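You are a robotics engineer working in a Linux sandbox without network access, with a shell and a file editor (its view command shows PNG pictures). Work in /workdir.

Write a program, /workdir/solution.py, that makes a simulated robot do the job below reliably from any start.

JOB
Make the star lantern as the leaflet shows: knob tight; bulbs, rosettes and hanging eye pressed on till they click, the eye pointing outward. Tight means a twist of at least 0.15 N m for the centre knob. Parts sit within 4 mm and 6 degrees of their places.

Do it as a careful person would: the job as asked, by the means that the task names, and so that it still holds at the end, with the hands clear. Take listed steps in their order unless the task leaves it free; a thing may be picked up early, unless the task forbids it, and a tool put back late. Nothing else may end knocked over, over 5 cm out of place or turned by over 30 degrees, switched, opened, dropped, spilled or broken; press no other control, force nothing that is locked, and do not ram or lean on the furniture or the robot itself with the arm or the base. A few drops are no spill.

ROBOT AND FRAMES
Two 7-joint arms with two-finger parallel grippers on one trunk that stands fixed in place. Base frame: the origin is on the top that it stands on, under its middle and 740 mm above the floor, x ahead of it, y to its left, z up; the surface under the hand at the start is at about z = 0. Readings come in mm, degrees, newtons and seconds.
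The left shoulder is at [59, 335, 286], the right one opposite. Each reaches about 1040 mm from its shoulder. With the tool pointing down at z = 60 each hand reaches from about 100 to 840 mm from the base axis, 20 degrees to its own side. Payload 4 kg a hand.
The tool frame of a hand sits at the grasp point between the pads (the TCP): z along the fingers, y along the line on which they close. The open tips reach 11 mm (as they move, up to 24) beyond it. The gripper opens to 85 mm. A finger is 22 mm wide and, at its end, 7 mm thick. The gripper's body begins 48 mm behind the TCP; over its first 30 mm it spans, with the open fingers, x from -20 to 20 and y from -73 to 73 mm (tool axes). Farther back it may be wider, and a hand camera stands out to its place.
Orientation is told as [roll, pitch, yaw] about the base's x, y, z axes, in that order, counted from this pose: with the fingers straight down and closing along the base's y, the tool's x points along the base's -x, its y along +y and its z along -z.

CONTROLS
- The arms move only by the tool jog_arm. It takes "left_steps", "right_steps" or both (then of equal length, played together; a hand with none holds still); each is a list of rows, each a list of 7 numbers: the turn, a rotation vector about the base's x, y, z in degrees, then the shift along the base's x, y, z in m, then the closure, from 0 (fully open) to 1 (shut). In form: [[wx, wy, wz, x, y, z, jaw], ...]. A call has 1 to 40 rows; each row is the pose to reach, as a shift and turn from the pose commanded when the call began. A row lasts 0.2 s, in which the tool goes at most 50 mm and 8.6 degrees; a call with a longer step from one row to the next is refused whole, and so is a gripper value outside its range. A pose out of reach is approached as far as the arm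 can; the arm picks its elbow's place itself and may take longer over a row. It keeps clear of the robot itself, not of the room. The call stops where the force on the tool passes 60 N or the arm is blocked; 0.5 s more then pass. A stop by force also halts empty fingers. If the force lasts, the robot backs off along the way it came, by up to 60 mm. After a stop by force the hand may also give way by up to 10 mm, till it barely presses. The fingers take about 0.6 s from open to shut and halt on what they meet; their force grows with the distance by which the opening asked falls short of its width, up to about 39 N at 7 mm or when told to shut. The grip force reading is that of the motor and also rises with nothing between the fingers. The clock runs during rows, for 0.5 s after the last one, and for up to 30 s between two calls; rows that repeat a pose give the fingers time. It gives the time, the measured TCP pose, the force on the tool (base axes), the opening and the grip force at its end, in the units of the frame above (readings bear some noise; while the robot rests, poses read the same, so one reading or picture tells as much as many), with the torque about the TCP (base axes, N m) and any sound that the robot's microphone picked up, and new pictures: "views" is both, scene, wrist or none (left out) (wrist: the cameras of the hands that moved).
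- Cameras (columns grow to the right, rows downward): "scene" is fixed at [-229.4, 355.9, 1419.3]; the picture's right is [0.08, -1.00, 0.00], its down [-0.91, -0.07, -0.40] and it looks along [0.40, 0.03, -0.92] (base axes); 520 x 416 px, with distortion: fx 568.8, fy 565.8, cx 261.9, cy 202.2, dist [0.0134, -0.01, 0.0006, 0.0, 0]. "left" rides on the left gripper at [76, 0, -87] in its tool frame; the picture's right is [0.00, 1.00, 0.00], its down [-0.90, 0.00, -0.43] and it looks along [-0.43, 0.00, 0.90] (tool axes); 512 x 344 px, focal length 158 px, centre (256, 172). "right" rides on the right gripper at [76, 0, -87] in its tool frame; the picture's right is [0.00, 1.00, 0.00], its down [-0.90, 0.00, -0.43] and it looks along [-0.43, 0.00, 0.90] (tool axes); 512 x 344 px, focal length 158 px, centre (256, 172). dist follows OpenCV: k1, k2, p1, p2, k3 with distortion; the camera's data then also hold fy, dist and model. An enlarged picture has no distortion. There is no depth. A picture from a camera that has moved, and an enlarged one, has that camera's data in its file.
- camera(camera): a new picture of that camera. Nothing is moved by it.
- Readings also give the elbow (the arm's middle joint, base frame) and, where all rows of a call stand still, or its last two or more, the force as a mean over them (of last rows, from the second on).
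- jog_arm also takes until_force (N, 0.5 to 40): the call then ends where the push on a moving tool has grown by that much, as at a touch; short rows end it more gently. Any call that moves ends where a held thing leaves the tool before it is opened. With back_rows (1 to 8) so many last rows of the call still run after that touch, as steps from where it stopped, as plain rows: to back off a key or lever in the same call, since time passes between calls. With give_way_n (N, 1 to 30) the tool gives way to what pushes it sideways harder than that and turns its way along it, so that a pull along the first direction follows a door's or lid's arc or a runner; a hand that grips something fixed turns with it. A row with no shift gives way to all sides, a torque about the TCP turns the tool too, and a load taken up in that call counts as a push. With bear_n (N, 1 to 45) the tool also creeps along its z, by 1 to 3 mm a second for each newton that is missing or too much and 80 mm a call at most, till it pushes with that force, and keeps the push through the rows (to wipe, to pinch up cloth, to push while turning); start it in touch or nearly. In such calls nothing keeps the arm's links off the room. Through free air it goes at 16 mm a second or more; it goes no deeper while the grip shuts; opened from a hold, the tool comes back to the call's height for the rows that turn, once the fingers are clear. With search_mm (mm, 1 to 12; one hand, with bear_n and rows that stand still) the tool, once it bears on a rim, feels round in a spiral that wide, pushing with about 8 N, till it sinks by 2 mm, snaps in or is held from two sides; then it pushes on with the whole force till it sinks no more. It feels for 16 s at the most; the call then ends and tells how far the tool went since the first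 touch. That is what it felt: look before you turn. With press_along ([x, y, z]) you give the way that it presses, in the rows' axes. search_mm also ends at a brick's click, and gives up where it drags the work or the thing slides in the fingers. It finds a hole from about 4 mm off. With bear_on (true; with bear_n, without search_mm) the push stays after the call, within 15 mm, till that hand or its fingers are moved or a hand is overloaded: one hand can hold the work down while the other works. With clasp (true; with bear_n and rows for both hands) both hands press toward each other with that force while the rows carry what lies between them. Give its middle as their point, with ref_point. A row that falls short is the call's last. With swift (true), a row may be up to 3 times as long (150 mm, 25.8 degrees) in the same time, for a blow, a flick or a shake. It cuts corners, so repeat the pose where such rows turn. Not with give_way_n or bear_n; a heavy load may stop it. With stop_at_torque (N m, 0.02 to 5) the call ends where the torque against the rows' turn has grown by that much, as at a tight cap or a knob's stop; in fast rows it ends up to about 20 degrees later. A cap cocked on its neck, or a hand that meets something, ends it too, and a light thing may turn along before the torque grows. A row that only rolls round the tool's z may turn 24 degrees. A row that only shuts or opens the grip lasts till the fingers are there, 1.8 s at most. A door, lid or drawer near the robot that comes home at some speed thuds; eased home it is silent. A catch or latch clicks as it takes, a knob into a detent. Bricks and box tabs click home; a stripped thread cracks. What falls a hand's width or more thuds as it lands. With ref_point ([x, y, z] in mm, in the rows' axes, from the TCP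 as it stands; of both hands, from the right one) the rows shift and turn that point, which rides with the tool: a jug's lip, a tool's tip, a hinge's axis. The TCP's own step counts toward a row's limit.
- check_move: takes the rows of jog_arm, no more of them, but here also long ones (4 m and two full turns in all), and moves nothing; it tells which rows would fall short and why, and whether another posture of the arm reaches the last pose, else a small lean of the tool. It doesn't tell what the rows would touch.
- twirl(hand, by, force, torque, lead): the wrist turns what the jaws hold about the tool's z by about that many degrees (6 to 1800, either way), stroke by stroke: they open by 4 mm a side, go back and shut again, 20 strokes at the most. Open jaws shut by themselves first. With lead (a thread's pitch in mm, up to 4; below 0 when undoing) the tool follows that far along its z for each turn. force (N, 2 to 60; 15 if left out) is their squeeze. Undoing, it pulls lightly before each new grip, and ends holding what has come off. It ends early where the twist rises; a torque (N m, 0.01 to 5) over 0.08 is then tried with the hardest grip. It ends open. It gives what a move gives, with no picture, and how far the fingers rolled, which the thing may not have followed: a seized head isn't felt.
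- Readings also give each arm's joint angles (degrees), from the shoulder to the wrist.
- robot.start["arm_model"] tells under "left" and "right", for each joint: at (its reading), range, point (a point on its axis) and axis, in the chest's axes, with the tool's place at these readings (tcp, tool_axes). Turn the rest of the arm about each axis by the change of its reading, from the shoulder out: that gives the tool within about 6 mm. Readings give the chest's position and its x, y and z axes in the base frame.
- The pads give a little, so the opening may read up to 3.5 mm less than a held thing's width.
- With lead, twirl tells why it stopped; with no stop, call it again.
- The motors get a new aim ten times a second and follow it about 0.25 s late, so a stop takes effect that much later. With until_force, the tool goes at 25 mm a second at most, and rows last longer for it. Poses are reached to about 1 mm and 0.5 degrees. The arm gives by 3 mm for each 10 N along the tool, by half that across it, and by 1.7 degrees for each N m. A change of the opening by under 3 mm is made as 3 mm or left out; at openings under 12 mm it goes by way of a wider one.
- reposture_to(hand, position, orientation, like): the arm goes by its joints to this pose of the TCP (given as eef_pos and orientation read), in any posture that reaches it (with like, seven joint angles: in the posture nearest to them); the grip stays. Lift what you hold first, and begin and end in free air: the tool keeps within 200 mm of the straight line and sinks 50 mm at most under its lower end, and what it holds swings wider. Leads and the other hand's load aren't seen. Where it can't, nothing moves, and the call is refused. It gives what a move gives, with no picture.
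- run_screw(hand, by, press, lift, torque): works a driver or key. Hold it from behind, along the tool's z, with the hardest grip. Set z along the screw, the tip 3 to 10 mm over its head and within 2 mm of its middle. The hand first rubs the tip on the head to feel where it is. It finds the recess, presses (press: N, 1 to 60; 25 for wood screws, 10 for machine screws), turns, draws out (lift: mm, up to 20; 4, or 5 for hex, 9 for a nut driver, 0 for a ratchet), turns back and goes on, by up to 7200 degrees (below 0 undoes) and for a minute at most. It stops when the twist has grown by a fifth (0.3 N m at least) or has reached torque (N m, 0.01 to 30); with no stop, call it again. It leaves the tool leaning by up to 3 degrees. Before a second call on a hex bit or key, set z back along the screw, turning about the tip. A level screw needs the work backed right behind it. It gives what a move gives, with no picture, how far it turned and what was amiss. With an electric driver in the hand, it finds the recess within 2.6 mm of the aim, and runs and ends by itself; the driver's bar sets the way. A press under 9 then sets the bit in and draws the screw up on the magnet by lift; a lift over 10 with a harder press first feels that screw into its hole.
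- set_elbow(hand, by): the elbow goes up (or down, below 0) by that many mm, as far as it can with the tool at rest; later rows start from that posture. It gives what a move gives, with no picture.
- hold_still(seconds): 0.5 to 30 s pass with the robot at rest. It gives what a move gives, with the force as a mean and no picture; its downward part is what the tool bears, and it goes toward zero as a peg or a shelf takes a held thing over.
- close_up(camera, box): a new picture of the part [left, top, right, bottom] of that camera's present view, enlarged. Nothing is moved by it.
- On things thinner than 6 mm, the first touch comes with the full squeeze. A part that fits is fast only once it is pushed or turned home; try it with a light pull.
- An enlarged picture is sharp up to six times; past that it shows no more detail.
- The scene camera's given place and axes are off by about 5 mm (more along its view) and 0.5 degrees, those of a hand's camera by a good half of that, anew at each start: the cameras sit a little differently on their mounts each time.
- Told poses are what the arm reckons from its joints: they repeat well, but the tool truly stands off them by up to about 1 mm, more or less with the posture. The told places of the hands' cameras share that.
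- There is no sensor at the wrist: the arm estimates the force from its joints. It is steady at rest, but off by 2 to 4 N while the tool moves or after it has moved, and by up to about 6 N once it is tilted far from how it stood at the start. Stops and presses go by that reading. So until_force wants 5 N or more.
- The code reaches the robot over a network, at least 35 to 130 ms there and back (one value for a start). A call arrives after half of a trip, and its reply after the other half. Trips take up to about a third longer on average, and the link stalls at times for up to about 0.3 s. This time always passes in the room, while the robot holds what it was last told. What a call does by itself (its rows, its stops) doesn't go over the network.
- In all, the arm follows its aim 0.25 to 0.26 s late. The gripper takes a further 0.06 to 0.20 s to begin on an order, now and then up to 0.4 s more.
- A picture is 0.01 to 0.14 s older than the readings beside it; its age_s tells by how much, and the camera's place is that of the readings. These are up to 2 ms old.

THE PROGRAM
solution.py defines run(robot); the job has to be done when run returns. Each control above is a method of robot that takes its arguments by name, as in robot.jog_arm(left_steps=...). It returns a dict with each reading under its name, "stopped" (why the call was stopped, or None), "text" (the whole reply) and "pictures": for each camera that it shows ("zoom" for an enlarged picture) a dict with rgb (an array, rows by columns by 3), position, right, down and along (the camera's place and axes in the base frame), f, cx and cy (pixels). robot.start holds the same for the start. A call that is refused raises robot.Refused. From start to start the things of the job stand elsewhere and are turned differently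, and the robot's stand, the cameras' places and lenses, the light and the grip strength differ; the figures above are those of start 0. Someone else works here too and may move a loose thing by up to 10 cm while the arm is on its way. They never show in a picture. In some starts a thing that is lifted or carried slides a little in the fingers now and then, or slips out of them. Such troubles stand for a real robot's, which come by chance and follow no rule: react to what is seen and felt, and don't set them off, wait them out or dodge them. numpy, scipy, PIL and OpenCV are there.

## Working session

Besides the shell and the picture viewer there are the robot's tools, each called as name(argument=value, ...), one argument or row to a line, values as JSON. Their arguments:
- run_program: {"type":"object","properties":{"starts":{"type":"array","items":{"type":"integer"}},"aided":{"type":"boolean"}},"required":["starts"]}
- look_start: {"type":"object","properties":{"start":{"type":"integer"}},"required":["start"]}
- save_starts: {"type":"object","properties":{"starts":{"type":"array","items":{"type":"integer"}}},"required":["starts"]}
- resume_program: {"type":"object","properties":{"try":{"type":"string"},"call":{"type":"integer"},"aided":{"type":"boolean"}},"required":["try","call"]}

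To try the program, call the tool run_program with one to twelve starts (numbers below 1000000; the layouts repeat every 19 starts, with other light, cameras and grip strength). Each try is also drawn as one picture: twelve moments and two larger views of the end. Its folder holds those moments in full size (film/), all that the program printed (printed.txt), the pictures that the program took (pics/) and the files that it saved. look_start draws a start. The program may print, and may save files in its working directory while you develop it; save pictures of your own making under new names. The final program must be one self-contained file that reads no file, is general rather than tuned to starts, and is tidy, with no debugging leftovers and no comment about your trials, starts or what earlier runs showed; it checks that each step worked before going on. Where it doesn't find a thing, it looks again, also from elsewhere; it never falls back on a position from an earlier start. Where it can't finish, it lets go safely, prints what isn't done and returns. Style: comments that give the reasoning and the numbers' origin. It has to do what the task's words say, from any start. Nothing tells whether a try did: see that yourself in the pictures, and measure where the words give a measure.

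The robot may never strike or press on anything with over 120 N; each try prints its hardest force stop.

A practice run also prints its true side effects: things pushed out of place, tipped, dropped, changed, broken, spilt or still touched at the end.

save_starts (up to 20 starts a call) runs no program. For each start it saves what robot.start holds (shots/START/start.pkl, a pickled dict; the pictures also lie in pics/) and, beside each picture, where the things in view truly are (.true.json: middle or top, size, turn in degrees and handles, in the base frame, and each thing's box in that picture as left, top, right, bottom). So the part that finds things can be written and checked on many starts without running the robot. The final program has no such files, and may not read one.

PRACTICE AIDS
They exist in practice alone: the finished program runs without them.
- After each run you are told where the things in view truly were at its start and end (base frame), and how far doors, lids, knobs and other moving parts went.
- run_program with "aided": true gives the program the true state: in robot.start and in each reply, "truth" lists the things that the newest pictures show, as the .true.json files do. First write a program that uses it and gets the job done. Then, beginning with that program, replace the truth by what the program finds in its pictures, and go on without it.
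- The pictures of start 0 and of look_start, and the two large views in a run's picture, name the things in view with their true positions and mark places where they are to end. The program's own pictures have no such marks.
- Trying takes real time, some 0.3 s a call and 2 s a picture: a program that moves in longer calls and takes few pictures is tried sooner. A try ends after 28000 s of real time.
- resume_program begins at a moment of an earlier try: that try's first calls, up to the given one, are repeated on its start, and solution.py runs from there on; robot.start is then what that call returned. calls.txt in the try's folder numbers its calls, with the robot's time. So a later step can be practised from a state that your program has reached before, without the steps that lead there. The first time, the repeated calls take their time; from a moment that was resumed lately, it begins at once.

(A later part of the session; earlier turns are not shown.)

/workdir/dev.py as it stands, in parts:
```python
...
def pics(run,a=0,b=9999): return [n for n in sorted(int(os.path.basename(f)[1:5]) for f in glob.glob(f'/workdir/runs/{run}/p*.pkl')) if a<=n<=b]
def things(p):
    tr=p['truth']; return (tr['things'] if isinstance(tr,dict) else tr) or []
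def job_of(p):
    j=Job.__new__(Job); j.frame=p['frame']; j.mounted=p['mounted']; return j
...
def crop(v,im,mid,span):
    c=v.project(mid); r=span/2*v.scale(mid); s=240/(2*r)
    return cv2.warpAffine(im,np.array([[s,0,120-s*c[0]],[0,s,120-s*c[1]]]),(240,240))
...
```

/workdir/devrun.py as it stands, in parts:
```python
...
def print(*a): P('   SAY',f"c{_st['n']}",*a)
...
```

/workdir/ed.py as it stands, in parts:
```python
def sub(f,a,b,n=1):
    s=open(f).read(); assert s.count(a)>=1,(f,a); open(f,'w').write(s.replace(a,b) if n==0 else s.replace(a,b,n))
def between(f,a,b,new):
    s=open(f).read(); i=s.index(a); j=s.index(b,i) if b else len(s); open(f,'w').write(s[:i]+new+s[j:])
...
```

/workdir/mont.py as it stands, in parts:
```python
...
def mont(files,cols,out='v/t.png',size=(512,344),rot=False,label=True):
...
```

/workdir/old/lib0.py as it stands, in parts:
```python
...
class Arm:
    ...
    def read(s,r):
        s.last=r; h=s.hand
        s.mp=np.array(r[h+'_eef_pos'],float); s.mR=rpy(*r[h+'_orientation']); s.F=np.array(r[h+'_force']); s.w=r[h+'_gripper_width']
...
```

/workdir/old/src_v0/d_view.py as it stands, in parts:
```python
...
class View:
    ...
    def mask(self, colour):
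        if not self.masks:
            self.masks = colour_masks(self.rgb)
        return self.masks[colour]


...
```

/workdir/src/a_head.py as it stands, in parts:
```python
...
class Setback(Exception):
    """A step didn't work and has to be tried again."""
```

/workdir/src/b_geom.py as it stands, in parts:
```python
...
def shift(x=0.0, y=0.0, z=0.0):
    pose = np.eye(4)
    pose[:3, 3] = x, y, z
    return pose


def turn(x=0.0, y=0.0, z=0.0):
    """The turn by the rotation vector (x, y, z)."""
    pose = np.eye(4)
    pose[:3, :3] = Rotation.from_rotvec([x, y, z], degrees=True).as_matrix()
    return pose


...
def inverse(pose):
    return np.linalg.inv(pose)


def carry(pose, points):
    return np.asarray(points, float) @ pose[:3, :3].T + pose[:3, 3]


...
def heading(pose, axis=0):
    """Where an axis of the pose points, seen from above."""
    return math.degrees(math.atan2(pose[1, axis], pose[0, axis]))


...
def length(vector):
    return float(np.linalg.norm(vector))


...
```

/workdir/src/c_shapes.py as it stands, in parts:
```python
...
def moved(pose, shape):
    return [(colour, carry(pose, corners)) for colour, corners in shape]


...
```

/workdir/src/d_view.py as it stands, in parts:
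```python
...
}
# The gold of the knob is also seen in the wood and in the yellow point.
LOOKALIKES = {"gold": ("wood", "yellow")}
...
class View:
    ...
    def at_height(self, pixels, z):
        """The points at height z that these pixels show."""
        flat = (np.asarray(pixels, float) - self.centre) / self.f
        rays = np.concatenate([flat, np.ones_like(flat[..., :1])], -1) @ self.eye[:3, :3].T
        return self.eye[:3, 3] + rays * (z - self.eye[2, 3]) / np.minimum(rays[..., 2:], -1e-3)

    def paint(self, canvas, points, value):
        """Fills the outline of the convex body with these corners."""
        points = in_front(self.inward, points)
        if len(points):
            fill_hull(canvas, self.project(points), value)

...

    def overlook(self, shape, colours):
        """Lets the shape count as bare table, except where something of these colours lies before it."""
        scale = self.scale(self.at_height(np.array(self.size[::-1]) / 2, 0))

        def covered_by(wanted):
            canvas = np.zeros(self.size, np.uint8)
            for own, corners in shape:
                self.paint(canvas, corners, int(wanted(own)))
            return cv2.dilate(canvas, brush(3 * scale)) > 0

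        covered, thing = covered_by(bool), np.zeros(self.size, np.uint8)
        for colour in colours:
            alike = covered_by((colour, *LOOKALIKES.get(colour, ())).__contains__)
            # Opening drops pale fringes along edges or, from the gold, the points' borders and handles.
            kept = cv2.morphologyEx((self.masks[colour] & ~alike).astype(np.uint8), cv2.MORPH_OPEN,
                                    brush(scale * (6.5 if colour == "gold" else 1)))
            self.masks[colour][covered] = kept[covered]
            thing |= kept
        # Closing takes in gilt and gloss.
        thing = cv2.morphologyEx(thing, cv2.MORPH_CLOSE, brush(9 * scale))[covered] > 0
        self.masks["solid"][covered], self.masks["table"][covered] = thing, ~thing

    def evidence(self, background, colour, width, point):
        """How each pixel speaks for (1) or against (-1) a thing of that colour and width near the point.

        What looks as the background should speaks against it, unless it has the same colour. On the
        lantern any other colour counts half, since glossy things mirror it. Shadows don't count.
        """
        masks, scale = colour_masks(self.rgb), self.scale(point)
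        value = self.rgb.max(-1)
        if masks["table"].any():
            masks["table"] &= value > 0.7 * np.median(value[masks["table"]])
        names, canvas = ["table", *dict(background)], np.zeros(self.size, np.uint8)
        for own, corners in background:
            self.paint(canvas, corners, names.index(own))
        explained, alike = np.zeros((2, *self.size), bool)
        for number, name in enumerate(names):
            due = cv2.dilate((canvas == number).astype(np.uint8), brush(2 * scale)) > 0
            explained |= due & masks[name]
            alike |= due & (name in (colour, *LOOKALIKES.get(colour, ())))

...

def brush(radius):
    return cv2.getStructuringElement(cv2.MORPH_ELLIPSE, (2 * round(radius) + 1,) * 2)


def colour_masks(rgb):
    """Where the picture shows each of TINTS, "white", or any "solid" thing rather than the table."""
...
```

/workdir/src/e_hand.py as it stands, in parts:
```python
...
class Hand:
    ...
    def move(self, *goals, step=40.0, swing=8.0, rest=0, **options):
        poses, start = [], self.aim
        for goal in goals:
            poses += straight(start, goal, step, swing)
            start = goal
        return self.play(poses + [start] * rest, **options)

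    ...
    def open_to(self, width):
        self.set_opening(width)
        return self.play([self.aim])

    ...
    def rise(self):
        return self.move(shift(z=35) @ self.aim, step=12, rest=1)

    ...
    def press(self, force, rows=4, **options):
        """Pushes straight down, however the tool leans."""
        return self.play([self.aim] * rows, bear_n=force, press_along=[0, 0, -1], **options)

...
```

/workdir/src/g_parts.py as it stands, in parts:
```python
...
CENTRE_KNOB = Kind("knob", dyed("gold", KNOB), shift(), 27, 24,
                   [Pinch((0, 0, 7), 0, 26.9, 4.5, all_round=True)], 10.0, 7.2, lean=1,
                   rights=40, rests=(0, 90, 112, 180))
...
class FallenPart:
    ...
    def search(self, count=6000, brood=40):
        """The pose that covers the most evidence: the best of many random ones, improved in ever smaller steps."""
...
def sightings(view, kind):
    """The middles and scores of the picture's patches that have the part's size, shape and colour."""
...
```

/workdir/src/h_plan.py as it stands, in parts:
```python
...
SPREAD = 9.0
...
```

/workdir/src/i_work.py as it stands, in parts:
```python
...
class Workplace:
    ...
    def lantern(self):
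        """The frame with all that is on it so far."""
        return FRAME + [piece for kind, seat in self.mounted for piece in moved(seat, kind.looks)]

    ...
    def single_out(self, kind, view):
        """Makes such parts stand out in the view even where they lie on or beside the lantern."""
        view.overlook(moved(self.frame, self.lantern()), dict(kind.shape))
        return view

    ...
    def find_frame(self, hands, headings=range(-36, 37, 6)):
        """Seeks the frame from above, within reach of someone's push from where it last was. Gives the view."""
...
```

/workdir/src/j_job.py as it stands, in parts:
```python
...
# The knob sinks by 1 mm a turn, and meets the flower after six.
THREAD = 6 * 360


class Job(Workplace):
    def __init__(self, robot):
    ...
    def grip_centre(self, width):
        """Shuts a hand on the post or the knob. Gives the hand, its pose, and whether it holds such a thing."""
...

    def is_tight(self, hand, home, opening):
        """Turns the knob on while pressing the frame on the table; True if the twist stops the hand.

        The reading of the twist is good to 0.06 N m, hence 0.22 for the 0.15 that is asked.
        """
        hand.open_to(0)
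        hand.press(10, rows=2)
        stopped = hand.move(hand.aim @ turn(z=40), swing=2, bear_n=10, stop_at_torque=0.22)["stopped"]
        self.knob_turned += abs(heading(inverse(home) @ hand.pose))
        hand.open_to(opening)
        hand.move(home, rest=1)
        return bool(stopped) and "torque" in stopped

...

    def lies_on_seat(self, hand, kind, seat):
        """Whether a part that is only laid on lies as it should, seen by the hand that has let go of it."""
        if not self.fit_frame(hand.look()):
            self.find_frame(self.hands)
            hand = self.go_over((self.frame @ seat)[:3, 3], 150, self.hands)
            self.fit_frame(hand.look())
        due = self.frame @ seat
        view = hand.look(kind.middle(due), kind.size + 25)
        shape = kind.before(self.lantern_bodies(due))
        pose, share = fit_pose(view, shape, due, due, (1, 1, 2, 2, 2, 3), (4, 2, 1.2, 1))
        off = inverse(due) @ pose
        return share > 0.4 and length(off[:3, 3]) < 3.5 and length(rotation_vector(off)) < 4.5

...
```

```bash
cd /workdir; grep -c "crack" runs/024*/log.txt | tr '\n' ' '; python3 - <<'E'
import glob,re,ast
import numpy as np
for d in sorted(glob.glob('runs/024*')):
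    print(d[5:])
    for l in open(d+'/log.txt'):
        if l.startswith('X start'): print(' ',l.strip()[:24])
        elif l.startswith('X '):
            a=[np.array(eval(x.replace('nan','np.nan')),float) for x in re.findall(r'\[[^]]*,[^]]*\]',l)]
            t=l.split(); fr,w,M=a[:3]
            print(f"  {t[1]:6s} g{t[3]:4s} fr",' '.join(f'{x:.0f}' for x in fr[1:]).replace('-0','0').ljust(24) if t[1]!='air' else ' '*24,'w',''.join(str(int(np.clip(round((x-25.3)/.37),0,9))) for x in w) if t[1]!='air' else ' '*9,'M',' '.join(f'{x*100:3.0f}' for x in M),re.search(r'Fz (\S+)',l).group(1))
E
```

```text
runs/024_start124/log.txt:0 runs/024_start125/log.txt:0 runs/024_start126/log.txt:0 runs/024_start127/log.txt:0 runs/024_start128/log.txt:0 runs/024_start129/log.txt:0 024_start124
  X start 2070.0 -0.504489
  air    g0.0  fr                          w           M  19  14   4  17  -1   1  -6   4  -1 0.5
  free   g38.8 fr 0 0 0 0 0 0 0 0          w 333222221 M  10   5   1  -3  -7  -5 -16  -6  16 0.7
  free   g39.2 fr 0 0 0 0 0 0 0 0          w 221111111 M  12   9  18  19  20  19  16  18  23 3.0
  free   g38.6 fr 0 0 0 0 0 1 1 1          w 333332222 M  21  26  14  16  20  23  17  26  13 0.8
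  free   g38.7 fr 1 1 1 1 1 1 1 6          w 444443211 M  49  54  31  27  20  13   9  19  25 0.5
  free   g39.3 fr 2 4 6 6 6 6 6 6          w 111134444 M  36  38  38  18  20  25  22 -10   9 0.4
  free   g38.6 fr 0 0 0 2 4 7 13 19        w 321112332 M  12   5   3  22  28  26  24  18  19 0.3
  air    g0.0  fr                          w           M  -4   3   1   4  14  19  11   4   2 0.3
  free   g39.1 fr 2 2 2 2 2 2 3 7          w 344443111 M   8  30  21  18  -4  -9  -1  11  25 0.2
  down1  g39.2 fr 1 1 1 1 1 2 2 2          w 123444321 M  28  62  51  45  17  37   7 -14 -13 1.8
  air    g0.0  fr                          w           M  14  11  12   5   5  14  19  21  26 0.4
  free   g38.3 fr 2 3 4 4 4 4 4 4          w 112344432 M  25  35  23  19  33  41  31  20  11 0.9
  down1  g38.9 fr 0 0 0 0 0 0 0 0          w 111344443 M  -9  46  58  31  36   4  15   1  -2 1.7
  bear5  g39.0 fr 0 0 0 0 0 0 0 0          w 111234443 M   0  21  50  61  53  32  37  25  22 5.3
  bear10 g38.9 fr 0 0 0 0 0 0 0 0          w 211234443 M  -7   3  50  37  15  18  16  21   7 9.8
  bear10 g39.0 fr 0 0 0 0 0 0 0 0          w 211234443 M  -8  12  43  52  52  36  20  17  26 10.4
  bear20 g38.4 fr 0 0 0 0 0 0 0 0          w 111234443 M  -6  26  60  62  37  27  38  38   9 20.2
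  bear20 g38.6 fr 0 0 0 0 -1 -1 -1 0       w 111244443 M   2  43  66  63  54  41  49  33  -2 19.2
  free   g39.0 fr 0 0 0 0 0 0 -1 0         w 111234000 M -12  25  34  45  41  24  20  22  27 16.1
  air    g1.2  fr                          w           M  19  20  24  23  43  19  20  22  36 0.8
024_start125
  X start 2070.0 -1.051819
  air    g0.0  fr                          w           M  12  13  21  10  26  10   5  10  15 1.2
  free   g44.8 fr 0 0 0 0 0 0 0 0          w 333333333 M  11  28  35   4   6  11  17  11   9 3.8
  free   g45.1 fr 0 0 0 0 0 0 0 0          w 111111111 M  15  28  18  17  16  17  14  16  10 1.3
  free   g45.0 fr 0 0 0 0 0 0 0 0          w 111111111 M  12  13  18  15  16  15  19  20  27 1.3
  free   g44.9 fr 0 1 1 2 3 3 4 6          w 222222222 M  15  28  31  29  19  43  33  17  31 2.1
  free   g44.7 fr 2 3 3 3 3 3 3 3          w 344443211 M   2  36  48  11  22  -3  15   9  39 1.8
  free   g44.9 fr 2 4 7 9 10 11 11 11      w 222334444 M   3  46  55  35  35  22  38  18  21 1.2
  free   g45.3 fr 0 0 2 5 8 11 16 21       w 211111222 M  -8  -3  50  42  24  24  31  13   6 1.5
  air    g0.0  fr                          w           M  23  25  18   9  23  12   6  10  20 0.9
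  free   g44.5 fr 2 4 10 14 19 24 28 33    w 334444444 M  20  40   9  19  12  26   5  25  25 0.5
  down1  g45.4 fr 0 0 0 0 0 0 2 6          w 443211123 M  11  29  13  14  -6  38  64  41  57 3.4
  air    g0.1  fr                          w           M  27  12  12  26  17  22  22  27  16 1.0
  free   g44.1 fr 1 1 2 7 12 16 18 19      w 444444443 M  11  21  20  20  21  18   7  13  12 0.1
  down1  g45.0 fr 0 0 0 0 0 0 0 0          w 111234443 M   8  49  62  45  46  49  48  31  24 4.0
  bear5  g45.0 fr 0 0 0 0 0 1 1 1          w 211123444 M   3   6  24  69  51  57  44  47  13 4.8
  bear10 g45.2 fr 0 0 0 0 0 0 0 0          w 321123444 M   0  -4   3  31  73  30  42  32  13 10.3
  bear10 g45.5 fr 0 0 0 0 0 0 0 0          w 321123444 M   7   9  -3  64  65  60  39  42  15 10.0
  bear20 g44.6 fr -1 0 0 -1 0 0 0 0        w 321123444 M  -7   9   9  72  83  61  57  33  42 20.2
  bear20 g44.8 fr 0 0 0 0 0 0 0 0          w 321123444 M   4   5  32  56  86  60  59  58  28 20.0
  free   g44.9 fr 0 0 0 0 0 0 0 0          w 311123444 M   8  -4  22  77  71  56  41  37  26 12.3
  air    g1.4  fr                          w           M  14  21  26  17  23  25  18  12  28 6.4
024_start126
  X start 2070.0 -1.322695
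  air    g0.0  fr                          w           M  -7  -5  -6  -4 -21  -7 -15   2   2 -1.6
  free   g35.0 fr 0 0 0 0 0 0 0 0          w 322222222 M  -4 -16  10  18  -3  -8  -6  -8 -11 -1.2
  free   g34.6 fr 0 0 0 0 0 0 0 0          w 333333333 M   1   3  -4 -15   0  -4  -8   1 -11 -0.2
  free   g34.6 fr 0 0 0 0 0 0 0 0          w 444444444 M   1 -12  11 -12   2  -5  -2  23   0 -0.9
  free   g34.9 fr 0 0 0 0 0 0 0 0          w 444432111 M -11 -14 -11 -12 -10  -3  -5  13   6 0.4
  free   g34.8 fr 1 1 1 3 4 5 6 6          w 222222344 M  -5  10  26  20 -10  27  12  14  21 -1.8
  free   g34.9 fr 0 0 0 0 0 0 0 3          w 442111233 M  -1  -2  -2 -35  15  13  32  13  -4 0.5
  free   g34.8 fr 1 1 1 1 1 1 3 5          w 444321112 M  18   0  -1 -15   2  -6  13  -3  10 -0.7
  free   g35.1 fr 2 3 4 4 4 4 4 4          w 344444211 M   9  20  -5   6  11 -13 -19 -18  15 0.0
  air    g0.0  fr                          w           M  -1  -1  -9   4 -12 -12   0 -11 -28 -0.6
  free   g35.1 fr 2 4 4 5 5 5 5 5          w 223444431 M   5   7  11  20  20   3 -23 -36   3 -1.3
  down1  g34.5 fr 0 1 1 1 0 0 0 0          w 112344432 M  11  16  21  15  -2  10  12 -20  -2 2.1
  air    g0.1  fr                          w           M  -4  -8  -9  -7  -2 -22 -16  -1   3 -1.7
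  free   g35.0 fr 1 2 4 6 8 9 9 9          w 111233444 M -22  21  22  43   3  27  14  25   6 0.2
  down1  g34.9 fr 0 0 0 0 0 0 0 1          w 321113444 M -13   2   0   8  34  22  13   7  17 2.6
  bear5  g34.6 fr 0 0 0 0 0 0 0 0          w 431112344 M -27  -5  -5   8  32  20  16  25  25 5.3
  bear10 g34.8 fr 0 0 0 0 0 0 0 0          w 432112344 M -21 -13  -5   2  56  35  46   8  18 10.3
  bear10 g35.2 fr 0 0 0 0 0 0 0 0          w 432112344 M  -7  -3  -5   8  35  16  15  29   4 10.0
  bear20 g34.7 fr -2 -2 -2 -2 -2 -2 -2 -2  w 999999999 M -23   4   7  10  -5   0  51  57  62 19.5
  bear20 g34.5 fr 0 0 0 0 0 0 0 0          w 999999999 M -32  37  38  15  28  14  60  61  61 19.7
  free   g33.8 fr -4 2 7 12 17 22 27 32    w 999999999 M -11 -16 -15   0   4  -4 -11 -13  -3 -4.2
  air    g19.4 fr                          w           M   7  -4   4  -2   3 -15   3  -9 -12 -5.5
024_start127
  X start 2070.0 -5.019624
  air    g0.0  fr                          w           M  -9  -8  -9 -18  -7  -8 -15  -5 -14 0.5
  free   g32.0 fr 0 0 0 0 0 0 0 0          w 211111111 M -12 -18 -16 -18 -14 -19 -10 -19 -12 0.8
  free   g32.1 fr 0 0 0 0 0 0 0 0          w 111111111 M -25 -15  -9 -13 -13 -15 -13  -9  -7 0.9
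  free   g31.9 fr 0 0 0 0 0 0 0 0          w 111111111 M -12 -13  -9   0  -5  -7  -7  -5  -3 0.9
  free   g32.0 fr 0 1 1 1 2 3 3 3          w 222233344 M -15   4   9   1 -12  14  22  11   4 1.0
  free   g32.3 fr 0 0 0 0 0 2 2 2          w 443111234 M -14  -6  -2 -30   0  -2   6  18  11 0.8
  free   g31.8 fr 0 0 0 0 0 1 4 9          w 444211122 M -17  -2 -16 -12 -15   9   6  -3 -14 0.8
  free   g32.3 fr 1 1 1 1 1 1 1 1          w 344443111 M -18  23  14   9   0 -19 -23   2  10 0.7
  free   g31.7 fr 0 1 1 1 1 1 1 1          w 234443211 M -18   9  10   5  -7  -3 -15 -22   4 1.0
  air    g0.0  fr                          w           M  -5 -21 -16 -18 -13 -16  -6 -13 -15 0.8
  free   g32.2 fr 1 1 1 1 1 1 2 1          w 234444321 M  -8  12  11  -2  17  -6 -12 -28   3 0.5
  down1  g31.6 fr 0 0 0 0 0 0 0 0          w 123444321 M   6  27  19  15  -2 -12 -15 -20 -21 2.8
  air    g0.0  fr                          w           M -18 -13 -14 -17 -27 -14 -19  -7  -9 0.7
  free   g31.2 fr 1 2 3 4 4 4 4 4          w 112344442 M  -2  23  17  11   6  17  17 -20 -28 1.6
  down1  g32.0 fr 0 0 0 0 0 0 0 0          w 111344443 M -30  -7  10  12   2  -7  -6   3 -38 2.5
  bear5  g30.8 fr 0 0 0 0 0 0 0 0          w 111234443 M -27  -7   1  19  21  17   1 -10  -5 5.1
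  bear10 g32.0 fr 0 0 0 -1 0 0 0 0         w 211234443 M -26 -26   5  12  10   1   1 -11  -9 10.3
  bear10 g31.5 fr 0 -1 -1 -1 0 0 0 0       w 211234443 M -20 -31  16  15  11   6  -2  -2  -9 10.5
  bear20 g31.7 fr -1 -1 -1 -1 -1 0 0 0     w 211234443 M -44 -22  10  36  24  27  18   4 -18 20.0
  bear20 g32.0 fr 0 0 0 0 0 0 0 0          w 211234443 M -34 -17  12  29  23  24  21   4   1 19.7
  free   g31.9 fr 0 0 0 0 0 0 0 0          w 211234443 M -27 -12  24  29  23  -2   7  21 -14 15.1
  air    g0.8  fr                          w           M -25 -10   4  -7  -9  -8 -13  -5  -7 7.5
024_start128
  X start 2070.0 -3.534606
  air    g0.2  fr                          w           M   3  12   7  12  11   5   7  -1   3 0.5
  free   g32.1 fr 0 0 0 0 0 0 0 0          w 111111111 M  -1   8  10  17   4   6   3   0  13 1.1
  free   g32.9 fr 0 0 0 0 0 0 0 0          w 111111111 M  18  23   4   8  16  12  -2   6   7 1.5
  free   g32.4 fr 0 0 0 0 0 0 0 0          w 222222222 M   6  14  14  18  11  22  17  10  21 1.0
  free   g32.7 fr 0 1 1 1 1 2 2 2          w 333333444 M  11  27  29  13  16  31  18  26  32 1.3
  free   g32.8 fr 0 0 0 1 1 2 2 4          w 443111122 M  13  30  -6  -8  16  27  28  34  14 1.5
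  free   g32.9 fr 2 2 2 2 2 2 2 4          w 444432111 M  -9  26  15   9  11  -5  -4  32  23 0.6
  free   g32.6 fr 2 4 6 6 6 6 6 6          w 233444321 M   1  43  17  27  31  28  12   8 -12 0.8
  free   g33.0 fr 2 5 7 9 11 12 13 17      w 111233444 M  26  43  33  35  17  30   7  -5  14 1.3
  air    g0.1  fr                          w           M   8  15   6   7  13  12   9   1   3 1.2
  free   g33.2 fr 0 0 0 0 2 5 7 9          w 442111123 M  32  24   2   9  32  23  26  20  10 1.6
  down1  g32.7 fr 0 0 0 0 0 0 0 0          w 444431112 M  26  31  31   7  -9 -10  32  45  43 4.0
  air    g0.2  fr                          w           M  17   8  13  -3   3  -2   5  16  12 1.2
  free   g32.5 fr 1 1 1 1 1 1 1 5          w 444432111 M  19  39  28  26  15   9 -16  24  13 1.4
  down1  g32.7 fr 3 4 5 5 5 5 5 5          w 233444321 M  15  31  28  46  32  26  33  -7  10 1.7
  bear5  g32.6 fr 0 0 0 0 0 0 0 0          w 123444431 M  27  53  36  45  37   6  19  13   0 5.3
  bear10 g33.2 fr 0 0 0 0 0 0 0 0          w 112444431 M   2  36  33  40  27  32  33   9  31 10.7
  bear10 g32.7 fr 0 1 1 1 0 1 1 0          w 112344432 M  -5  51  53  55  48  14  17  23   9 10.2
  bear20 g32.6 fr 0 1 1 0 1 1 0 0          w 112344432 M  -7  56  35  38  47  37  37  13   7 19.7
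  bear20 g33.0 fr 0 0 0 0 0 0 0 1          w 999999999 M  -3 -24  88  93  93  80  77  36  45 20.5
  free   g32.9 fr -4 0 5 9 14 18 23 28     w 999999999 M  14  10  37  32  30  32  54  41  17 1.1
  air    g0.1  fr                          w           M  -5  11  15  22   9   5   2  11  16 0.9
024_start129
  X start 2070.0 -13.21174
  air    g0.1  fr                          w           M  11  15   0  10  17  22  13  21  12 0.5
  free   g34.9 fr 0 0 0 0 0 0 0 0          w 222222222 M   8   1  19  23  18  24  16  12  12 1.4
  free   g34.8 fr 0 0 0 0 0 0 0 0          w 333333222 M  12  14   6   7  -1   6   2  12   9 1.2
  free   g34.8 fr 0 0 0 0 0 0 0 0          w 333333333 M  19  22  24  27  25  36  37  30  30 2.2
  free   g34.2 fr 0 0 0 0 0 0 0 0          w 444444321 M   8  16  12   4  35  15  17  16  26 1.0
  free   g35.3 fr 0 0 0 0 1 2 2 3          w 111111234 M  11  21  32  41  54  46  34  34  28 1.0
  free   g35.2 fr 0 0 0 0 0 1 2 5          w 444211123 M  -4  26   5  11  -8  28  43  39   8 0.4
  free   g34.7 fr 0 0 0 0 0 1 1 2          w 444432112 M  28  28  14  13  10 -20  26  44  37 -0.2
  free   g34.8 fr 1 1 1 1 1 1 1 1          w 344443111 M  11  36  31  21   7   2   7  21  45 0.7
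  air    g0.1  fr                          w           M  10  -5   8   9  20  17  15   8  10 0.4
  free   g34.6 fr 0 0 0 0 5 9 14 19        w 234444444 M  25  41  15  25   9  19  20  19  18 -0.1
  down1  g34.8 fr 0 0 0 1 1 1 1 1          w 311123444 M   8   8  23  37  32  35  23  24  18 2.8
  air    g0.1  fr                          w           M   4  10   9  12  10   7  11  16  28 0.1
  free   g34.7 fr 0 0 0 1 3 5 6 7          w 421112334 M  21  14  -4  35  51  39  39  42  31 1.1
  down1  g34.7 fr 1 1 1 1 1 1 3 4          w 443211223 M  -6  15  19  23   8  28   8  29  31 1.8
  bear5  g35.2 fr 1 1 0 0 0 0 0 0          w 444321113 M   7  23  34  39  11 -12  45  49  54 5.4
  bear10 g35.2 fr 0 0 0 0 0 0 0 0          w 444421113 M  16  30  29  13 -15  11  20  34  42 10.0
  bear10 g34.5 fr 1 0 0 1 1 0 0 0          w 444321113 M  -3  37  38  11   4   6  39  48  38 10.1
  bear20 g35.0 fr 0 0 0 0 0 0 0 0          w 444321123 M  23  33  34  32  24  30  69  71  65 20.2
  bear20 g34.6 fr 0 0 0 0 0 0 0 0          w 444321123 M   9  17  14  20 -10  31  72  49  46 20.1
  free   g32.3 fr 1 1 1 1 0 1 0 1          w 444321123 M  10  30  26  26  -4   8  39  40  56 14.5
  air    g0.8  fr                          w           M   4  24  26  23  20  31  17  10  19 5.8
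```

```bash
cd /workdir; for s in 124 126 128; do echo $s; grep "^X" runs/024_start$s/log.txt | grep -v start | sed -E 's/^X (\S+) .* Fz (\S+) z (.*)/\1 \3/' | tr -s ' ' | tr '\n' ';'; echo; done; sed -n 86,95p src/e_hand.py
```

```text
124
air [ 0.4 -0.2];free [-0.1 -0.3];free [1. 0.6];free [-0.1 -0.3];free [-0.2 -0.1];free [-0.2 -0.5];free [-0.2 -0.3];air [0.4 0.7];free [ 0.1 -0.3];down1 [ 0.2 -0.8];air [-0.8 -0.3];free [0.4 0.3];down1 [-0.5 -1.2];bear5 [-0.3 -2.5];bear10 [-1.8 -4.4];bear10 [-4.7 -4.4];bear20 [-4.6 -4.6];bear20 [-4.7 -4.3];free [-4.4 -4.4];air [-8.5 -8.4];
126
air [0. 0.2];free [0.4 0. ];free [0.4 0.2];free [0.2 0. ];free [0.4 0.3];free [-0.2 -0.4];free [ 0.4 -0.1];free [-0.2 -0.4];free [ 0.1 -0.3];air [-0.2 -0.2];free [ 0.1 -0.2];down1 [ 0.3 -0.6];air [ 0. -0.4];free [0.6 0. ];down1 [ 0.2 -1.4];bear5 [-0.2 -2.8];bear10 [-2.2 -4.4];bear10 [-4.3 -4.1];bear20 [ -7.8 -11.5];bear20 [-14.9 -15. ];free [-11.4 -10.9];air [1.1 0.4];
128
air [0.3 0.1];free [-0.2 -0.2];free [0.3 0.1];free [-0.3 -0.5];free [ 0. -0.3];free [0.3 0.2];free [ 0. -0.5];free [ 0. -0.1];free [-0.1 -0.5];air [0. 0.];free [ 0.1 -0.3];down1 [ 0.3 -0.9];air [-0.4 -0.4];free [ 0. -0.4];down1 [-0.2 -0.9];bear5 [-0.4 -1.8];bear10 [-1.3 -4.6];bear10 [-4.4 -4.5];bear20 [-4.2 -4.5];bear20 [-11.9 -15.5];free [-9.7 -9.9];air [0.6 0.1];
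    def play(self, poses, **options):
        """Runs through the poses, one a row."""
        for first in range(0, len(poses), 40):
            batch = poses[first:first + 40]
            reply = self.note(self.robot.jog_arm(**{self.side + "_steps": self.rows(batch)}, **options))
            self.aim = batch[-1]
            if reply["stopped"] or "bear_n" in options:
                self.resync()
                return reply
        # The tool stops some 0.3 mm off its aim, by chance. Correcting each such error would double
```

```bash
cd /workdir
cat ed.py; ./p <<'E'
# flower turn relative to frame, before and after the knob
for r in (113,114,115,116,118,119,121,123):
    run=f'022_start{r}'; o={}
    for n in pics(run,550,1400)[::3]:
        p=pickle.load(open(f'/workdir/runs/{run}/p{n:04d}.pkl','rb')); m=len(p.get('mounted',[]))
        for t in things(p):
            if 'flower' in t['name'] and m>=11 and t['centre'][2]>20: o.setdefault(min(m,12),round((t['turn']-heading(p['frame']))%36,1) if 'turn' in t else t)
    print(r,o)
E
```

```text
def sub(f,a,b,n=1):
    s=open(f).read(); assert s.count(a)>=1,(f,a); open(f,'w').write(s.replace(a,b) if n==0 else s.replace(a,b,n))
def between(f,a,b,new):
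    s=open(f).read(); i=s.index(a); j=s.index(b,i) if b else len(s); open(f,'w').write(s[:i]+new+s[j:])
import glob
A,B,C,D,E,F,G,H,I,J=sorted(glob.glob('/workdir/src/[a-j]*.py')); R='/workdir/devrun.py'
113 {11: {'name': 'centre flower', 'centre': [393.0, 261.0, 23.0], 'size': [70.0, 74.0, 13.0], 'yaw': 164.0, 'tilt': 0, 'foot_top_z': [17.0, 30.0]}, 12: {'name': 'centre flower', 'centre': [389.0, 275.0, 23.0], 'size': [70.0, 74.0, 13.0], 'yaw': 146.0, 'tilt': 0, 'foot_top_z': [17.0, 30.0]}}
114 {11: {'name': 'centre flower', 'centre': [393.0, 360.0, 23.0], 'size': [70.0, 74.0, 13.0], 'yaw': 19.0, 'tilt': 0, 'foot_top_z': [17.0, 30.0]}, 12: {'name': 'centre flower', 'centre': [391.0, 359.0, 23.0], 'size': [70.0, 74.0, 13.0], 'yaw': 16.0, 'tilt': 0, 'foot_top_z': [17.0, 30.0]}}
115 {11: {'name': 'centre flower', 'centre': [402.0, -64.0, 23.0], 'size': [70.0, 74.0, 13.0], 'yaw': -128.0, 'tilt': 0, 'foot_top_z': [17.0, 30.0]}, 12: {'name': 'centre flower', 'centre': [401.0, -67.0, 23.0], 'size': [70.0, 74.0, 13.0], 'yaw': -130.0, 'tilt': 0, 'foot_top_z': [17.0, 30.0]}}
116 {11: {'name': 'centre flower', 'centre': [346.0, -89.0, 23.0], 'size': [70.0, 74.0, 13.0], 'yaw': 54.0, 'tilt': 0, 'foot_top_z': [17.0, 30.0]}, 12: {'name': 'centre flower', 'centre': [345.0, -89.0, 23.0], 'size': [70.0, 74.0, 13.0], 'yaw': 59.0, 'tilt': 0, 'foot_top_z': [17.0, 30.0]}}
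118 {11: {'name': 'centre flower', 'centre': [398.0, -20.0, 23.0], 'size': [70.0, 74.0, 13.0], 'yaw': 93.0, 'tilt': 0, 'foot_top_z': [17.0, 30.0]}, 12: {'name': 'centre flower', 'centre': [397.0, -19.0, 23.0], 'size': [70.0, 74.0, 13.0], 'yaw': 95.0, 'tilt': 0, 'foot_top_z': [17.0, 30.0]}}
119 {11: {'name': 'centre flower', 'centre': [387.0, -41.0, 23.0], 'size': [70.0, 74.0, 13.0], 'yaw': 89.0, 'tilt': 0, 'foot_top_z': [17.0, 30.0]}, 12: {'name': 'centre flower', 'centre': [390.0, -30.0, 23.0], 'size': [70.0, 74.0, 13.0], 'yaw': 88.0, 'tilt': 0, 'foot_top_z': [17.0, 30.0]}}
121 {11: {'name': 'centre flower', 'centre': [373.0, -23.0, 23.0], 'size': [70.0, 74.0, 13.0], 'yaw': -126.0, 'tilt': 0, 'foot_top_z': [17.0, 30.0]}, 12: {'name': 'centre flower', 'centre': [367.0, -52.0, 23.0], 'size': [70.0, 74.0, 13.0], 'yaw': -99.0, 'tilt': 0, 'foot_top_z': [17.0, 30.0]}}
123 {11: {'name': 'centre flower', 'centre': [394.0, -40.0, 23.0], 'size': [70.0, 74.0, 13.0], 'yaw': 18.0, 'tilt': 0, 'foot_top_z': [17.0, 30.0]}, 12: {'name': 'centre flower', 'centre': [394.0, -41.0, 23.0], 'size': [70.0, 74.0, 13.0], 'yaw': 17.0, 'tilt': 0, 'foot_top_z': [17.0, 30.0]}}
```

```bash
cd /workdir; cp -r src old/src_v5b; python3 - <<'E'
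from ed import *
between(J,"    def is_tight(self","    def lies_on_seat",'''    def turn_knob(self, hand, home, opening):
        """Turns the knob on by one stroke; True if it is so tight that it stays behind.

        The wrist's reading of the twist wanders by more than the 0.15 N m that is asked, so the
        fingers are the gauge: the knob's corners force them 1.1 mm apart, which takes over 0.25 N m.
        """
        start = home @ turn(z=-STROKE / 2)
        hand.open_to(opening)
        # The arm has given under the last push; unless it rises, the finger tips drag the flower round.
        hand.move(shift(z=10) @ hand.aim, shift(z=8) @ start, rest=1)
        hand.move(start, rest=1)
        hand.open_to(0)
        # The frame is pressed on the table, or else it would turn along.
        hand.press(10, rows=2)
        narrowest = hand.width
        for _ in range(7):
            hand.move(hand.aim @ turn(z=STROKE / 7), bear_n=10)
            narrowest = min(narrowest, hand.width)
            if hand.width > narrowest + 0.6:
                return True
        self.knob_turned += STROKE
        return False

    def screw_tight(self, kind):
        """Runs the knob down its thread till it stays behind twice running. False if it isn't on the post."""
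        width, stayed = kind.pinches[0].width, 0
        hand, home, there = self.grip_centre(width)
        for _ in range(30):
            if there and stayed < 2:
                stayed = stayed + 1 if self.turn_knob(hand, home, width + SPREAD) else 0
                there = abs(hand.width - width) < 4
        hand.open_to(width + SPREAD)
        hand.rise()
        if there:
            self.find_frame(self.hands)
            # A knob that resists much too soon has jammed.
            if stayed < 2 or self.knob_turned < 0.7 * THREAD:
                raise Setback("it wouldn't get tight")
        return there

''')
sub(J,"THREAD = 6 * 360\n","THREAD = 6 * 360\n# A turn of the wrist for which the arm has room wherever it has been brought.\nSTROKE = 100\n")
E
./p <<'E'
print(pics('019_start18',480,700))
E
grep -n "SAY\|^== 1[12]" runs/019_start18/log.txt | head -5 | cut -c1-120
```

```text
[480, 481, 491, 500, 510, 519, 527, 528, 529, 533, 534, 539, 544, 548, 552, 556, 563, 567, 572, 576, 580, 581, 585, 589, 594, 599, 611, 612, 616, 620, 628, 633, 638, 639, 653, 654, 658, 663, 668, 669, 674, 675, 684, 685, 689, 694, 699, 700]
105:   SAY c300 bulb: it slipped in the fingers
236:== 11 knob c675 t1044 frame [397.9 260.1] 0.3
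246:   SAY c713 knob: it isn't on its seat
247:== 11 knob c713 t1102 frame [396.3 261.5] -0.1
310:   SAY c978 knob: it isn't in sight
```

```bash
cd /workdir; ./p <<'E'
ns=pics('019_start18',713,760); print(ns)
ims=[]
for m in ns[:6]:
    v,p=pv('019_start18',m); im=raw(v); cv2.putText(im,str(m),(3,14),0,.5,(0,255,255),1); ims.append(im)
mont(ims,3,size=(420,282))
E
```

```text
[718, 719, 723, 724, 729, 730, 734, 735, 740, 741, 742, 746, 750, 755, 756]
```

View /workdir/v/t.png

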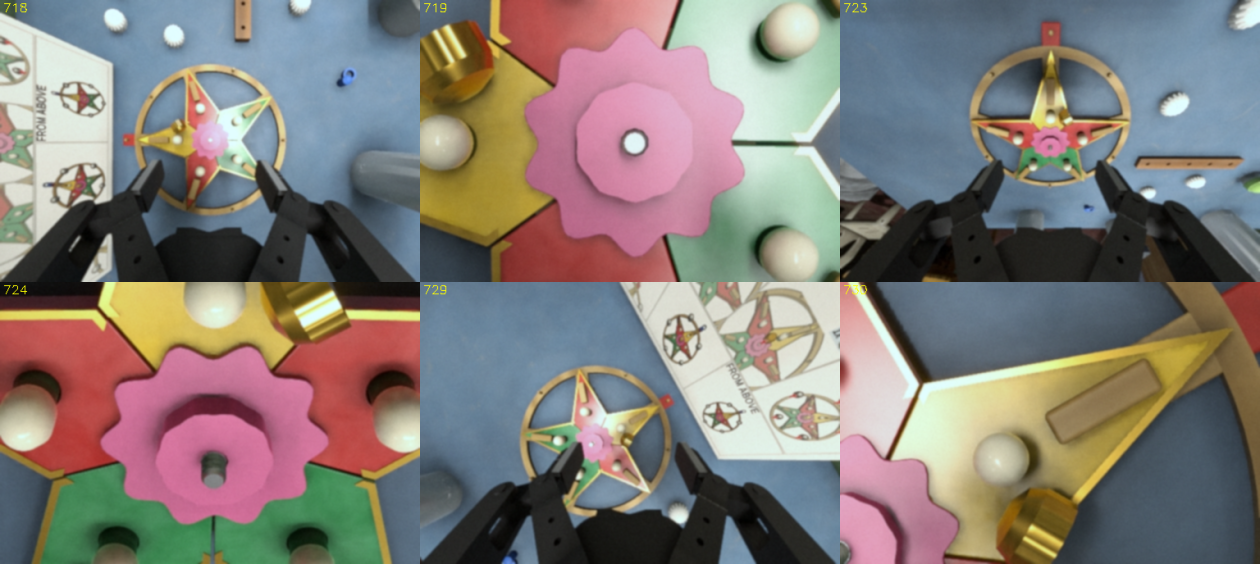

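```bash
cd /workdir; python3 - <<'E'
from ed import *
between(D,"    def overlook(self","def brush(",'''    def overlook(self, shape, colours):
        """Lets the shape count as bare table, except where something of these colours lies before it."""
        middle = self.at_height(np.array(self.size[::-1]) / 2, 0)
        scale = self.scale(middle)

        def covered_by(wanted):
            canvas = np.zeros(self.size, np.uint8)
            for own, corners in shape:
                self.paint(canvas, corners, int(wanted(own)))
            return cv2.dilate(canvas, brush(3 * scale)) > 0

        covered, thing = covered_by(bool), np.zeros(self.size, np.uint8)
        for colour in colours:
            found, radius = self.masks[colour] & ~covered_by(colour.__eq__), 1
            if colour == "gold":
                # The knob mirrors other colours, so all that is strange round a patch of gold counts.
                evidence, radius = self.evidence(shape, colour, 27, middle), 6.5
                core = cv2.GaussianBlur(evidence, (0, 0), 4 * scale) > 0.55
                found = (evidence > 0.25) & (cv2.dilate(core.astype(np.uint8), brush(14 * scale)) > 0)
                found = cv2.morphologyEx(found.astype(np.uint8), cv2.MORPH_CLOSE, brush(2 * scale))
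            # Opening drops pale fringes along edges or, from the gold, the points' borders and handles.
            kept = cv2.morphologyEx(found.astype(np.uint8), cv2.MORPH_OPEN, brush(radius * scale))
            self.masks[colour][covered] = kept[covered]
            thing |= kept
        # Closing takes in gilt and gloss.
        thing = cv2.morphologyEx(thing, cv2.MORPH_CLOSE, brush(9 * scale))[covered] > 0
        self.masks["solid"][covered], self.masks["table"][covered] = thing, ~thing

    def evidence(self, background, colour, width, point):
        """How each pixel speaks for (1) or against (-1) a thing of that colour and width near the point.

        What looks as the background should speaks against it, unless it has the same colour. On the
        lantern any other colour counts half, since glossy things mirror it. Shadows don't count.
        """
        masks, scale, value = colour_masks(self.rgb), self.scale(point), self.rgb.max(-1)
        names, canvas = ["table", *dict(background)], np.zeros(self.size, np.uint8)
        for own, corners in background:
            self.paint(canvas, corners, names.index(own))
        explained, alike = np.zeros((2, *self.size), bool)
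        for number, name in enumerate(names):
            due = cv2.dilate((canvas == number).astype(np.uint8), brush(2 * scale)) > 0
            if name in ("table", *LOOKALIKES.get(colour, ())) and (due & masks[name]).any():
                due &= value > 0.7 * np.median(value[due & masks[name]])
            explained |= due & masks[name]
            alike |= due & (name in (colour, *LOOKALIKES.get(colour, ())))

        def small(mask):
            """A patch much wider than the thing is a leaflet, or gloss."""
            closed = cv2.morphologyEx(mask.astype(np.uint8), cv2.MORPH_CLOSE, brush(2 * scale))
            core = cv2.distanceTransform(closed, cv2.DIST_L2, 5) > (width / 2 + 6) * scale
            return mask & (cv2.distanceTransform((~core).astype(np.uint8), cv2.DIST_L2, 5) > (width / 2 + 9) * scale)

        weights = np.select([(self.blind > 0) | (masks[colour] & alike), small(masks[colour] & ~alike), explained,
                             small(masks["solid"] & ~explained) & (canvas > 0)], [0, 1, -1, 0.5], 0)
        return cv2.GaussianBlur(weights.astype(np.float32), (0, 0), 0.8 * scale)


''')
sub(D,"# The gold of the knob is also seen in the wood and in the yellow point.","# The wood and the yellow point have the hue of the knob, which mostly looks darker.")
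E
cat > kn.py <<'E'
def knv(cases,cols=6):
    ims=[]; k=CENTRE_KNOB
    for run,ns in cases:
        for m in ns:
            v,p=pv(run,m); j=job_of(p); L=moved(j.frame,j.lantern())
            c=j.frame[:3,3]; z=(lambda im:crop(v,im,c,330)) if v.f<170 else (lambda im:cv2.resize(im,(357,240))[:,58:298])
            e=v.evidence(L,'gold',27,c); j.single_out(k,v); s=sightings(v,k)
            im=raw(v); cv2.drawContours(im,cv2.findContours(v.masks['solid'].astype(np.uint8),cv2.RETR_LIST,cv2.CHAIN_APPROX_NONE)[0],-1,(255,255,0),1)
            ims+=[z(im),z(cv2.cvtColor(np.uint8(127+127*e),cv2.COLOR_GRAY2BGR))]
            print(run,m,[(carry(inverse(j.frame),a)[:2].round().tolist(),round(b,2)) for a,b in s if length(a-c)<200])
    mont(ims,cols,size=(240,240))
E
./p <<'E'
exec(open('kn.py').read())
knv((('022_start117',(925,926,930,931)),('022_start120',(709,710,714,720)),('022_start122',(914,915,919,920)),('019_start18',(718,723,729,730))),8)
E
```

```text
022_start117 925 [([20.0, -40.0], 1.0)]
022_start117 926 [([20.0, -39.0], 0.67)]
022_start117 930 [([144.0, 10.0], 0.5), ([40.0, 111.0], 0.43), ([1.0, -52.0], 0.78), ([-102.0, 69.0], 0.3)]
022_start117 931 [([1.0, -50.0], 0.7)]
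022_start120 709 [([146.0, 8.0], 0.5), ([39.0, 121.0], 0.38), ([13.0, -38.0], 0.89)]
022_start120 710 [([69.0, 3.0], 0.28), ([13.0, -39.0], 0.67)]
022_start120 714 [([33.0, -28.0], 0.76)]
022_start120 720 [([17.0, -14.0], 0.77)]
022_start122 914 [([11.0, -36.0], 0.89)]
022_start122 915 [([12.0, -36.0], 0.7)]
022_start122 919 [([118.0, 1.0], 0.68), ([41.0, -110.0], 0.63), ([-9.0, -36.0], 0.89)]
022_start122 920 [([-9.0, -36.0], 0.8)]
019_start18 718 []
019_start18 723 [([43.0, 107.0], 0.63), ([38.0, -108.0], 0.62)]
019_start18 729 []
019_start18 730 []
```

View /workdir/v/t.png

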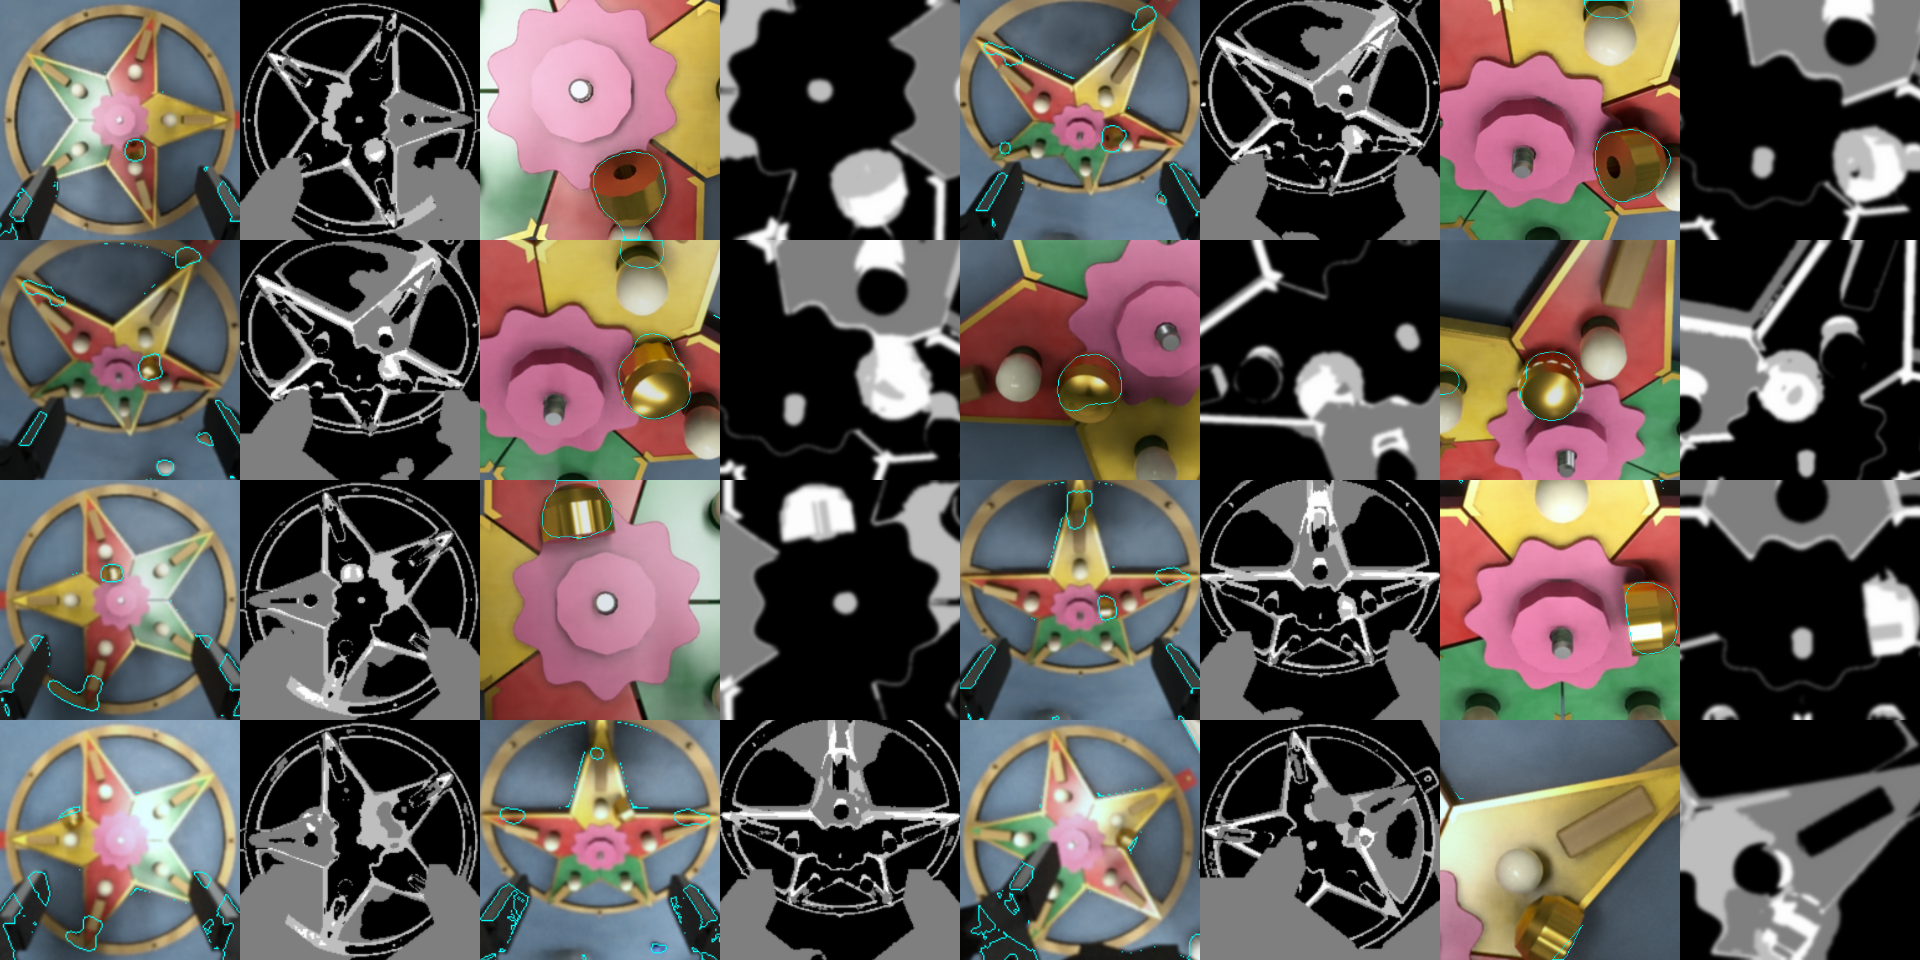

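```bash
cd /workdir; ./p <<'E'
ims=[]
for run,m in (('019_start18',719),('019_start18',724),('019_start18',730),('022_start120',714),('022_start120',720),('022_start122',920)):
    v,p=pv(run,m); j=job_of(p); L=moved(j.frame,j.lantern())
    lg=np.log(v.rgb+4); sc=v.scale(j.frame[:3,3])
    g=lg[...,1]; sm=cv2.GaussianBlur(g,(0,0),1.5*sc)
    med=cv2.medianBlur(np.clip(v.rgb,0,255).astype(np.uint8),2*int(14*sc)+1).astype(np.float32)
    ims+=[raw(v),cv2.applyColorMap(np.uint8(np.clip((lg[...,1]-lg[...,2])*100,0,255)),cv2.COLORMAP_JET),cv2.applyColorMap(np.uint8(np.clip((lg[...,0]-lg[...,1])*400,0,255)),cv2.COLORMAP_JET)]
mont(ims,6,size=(310,208))
E
```

```text
(no output)
```

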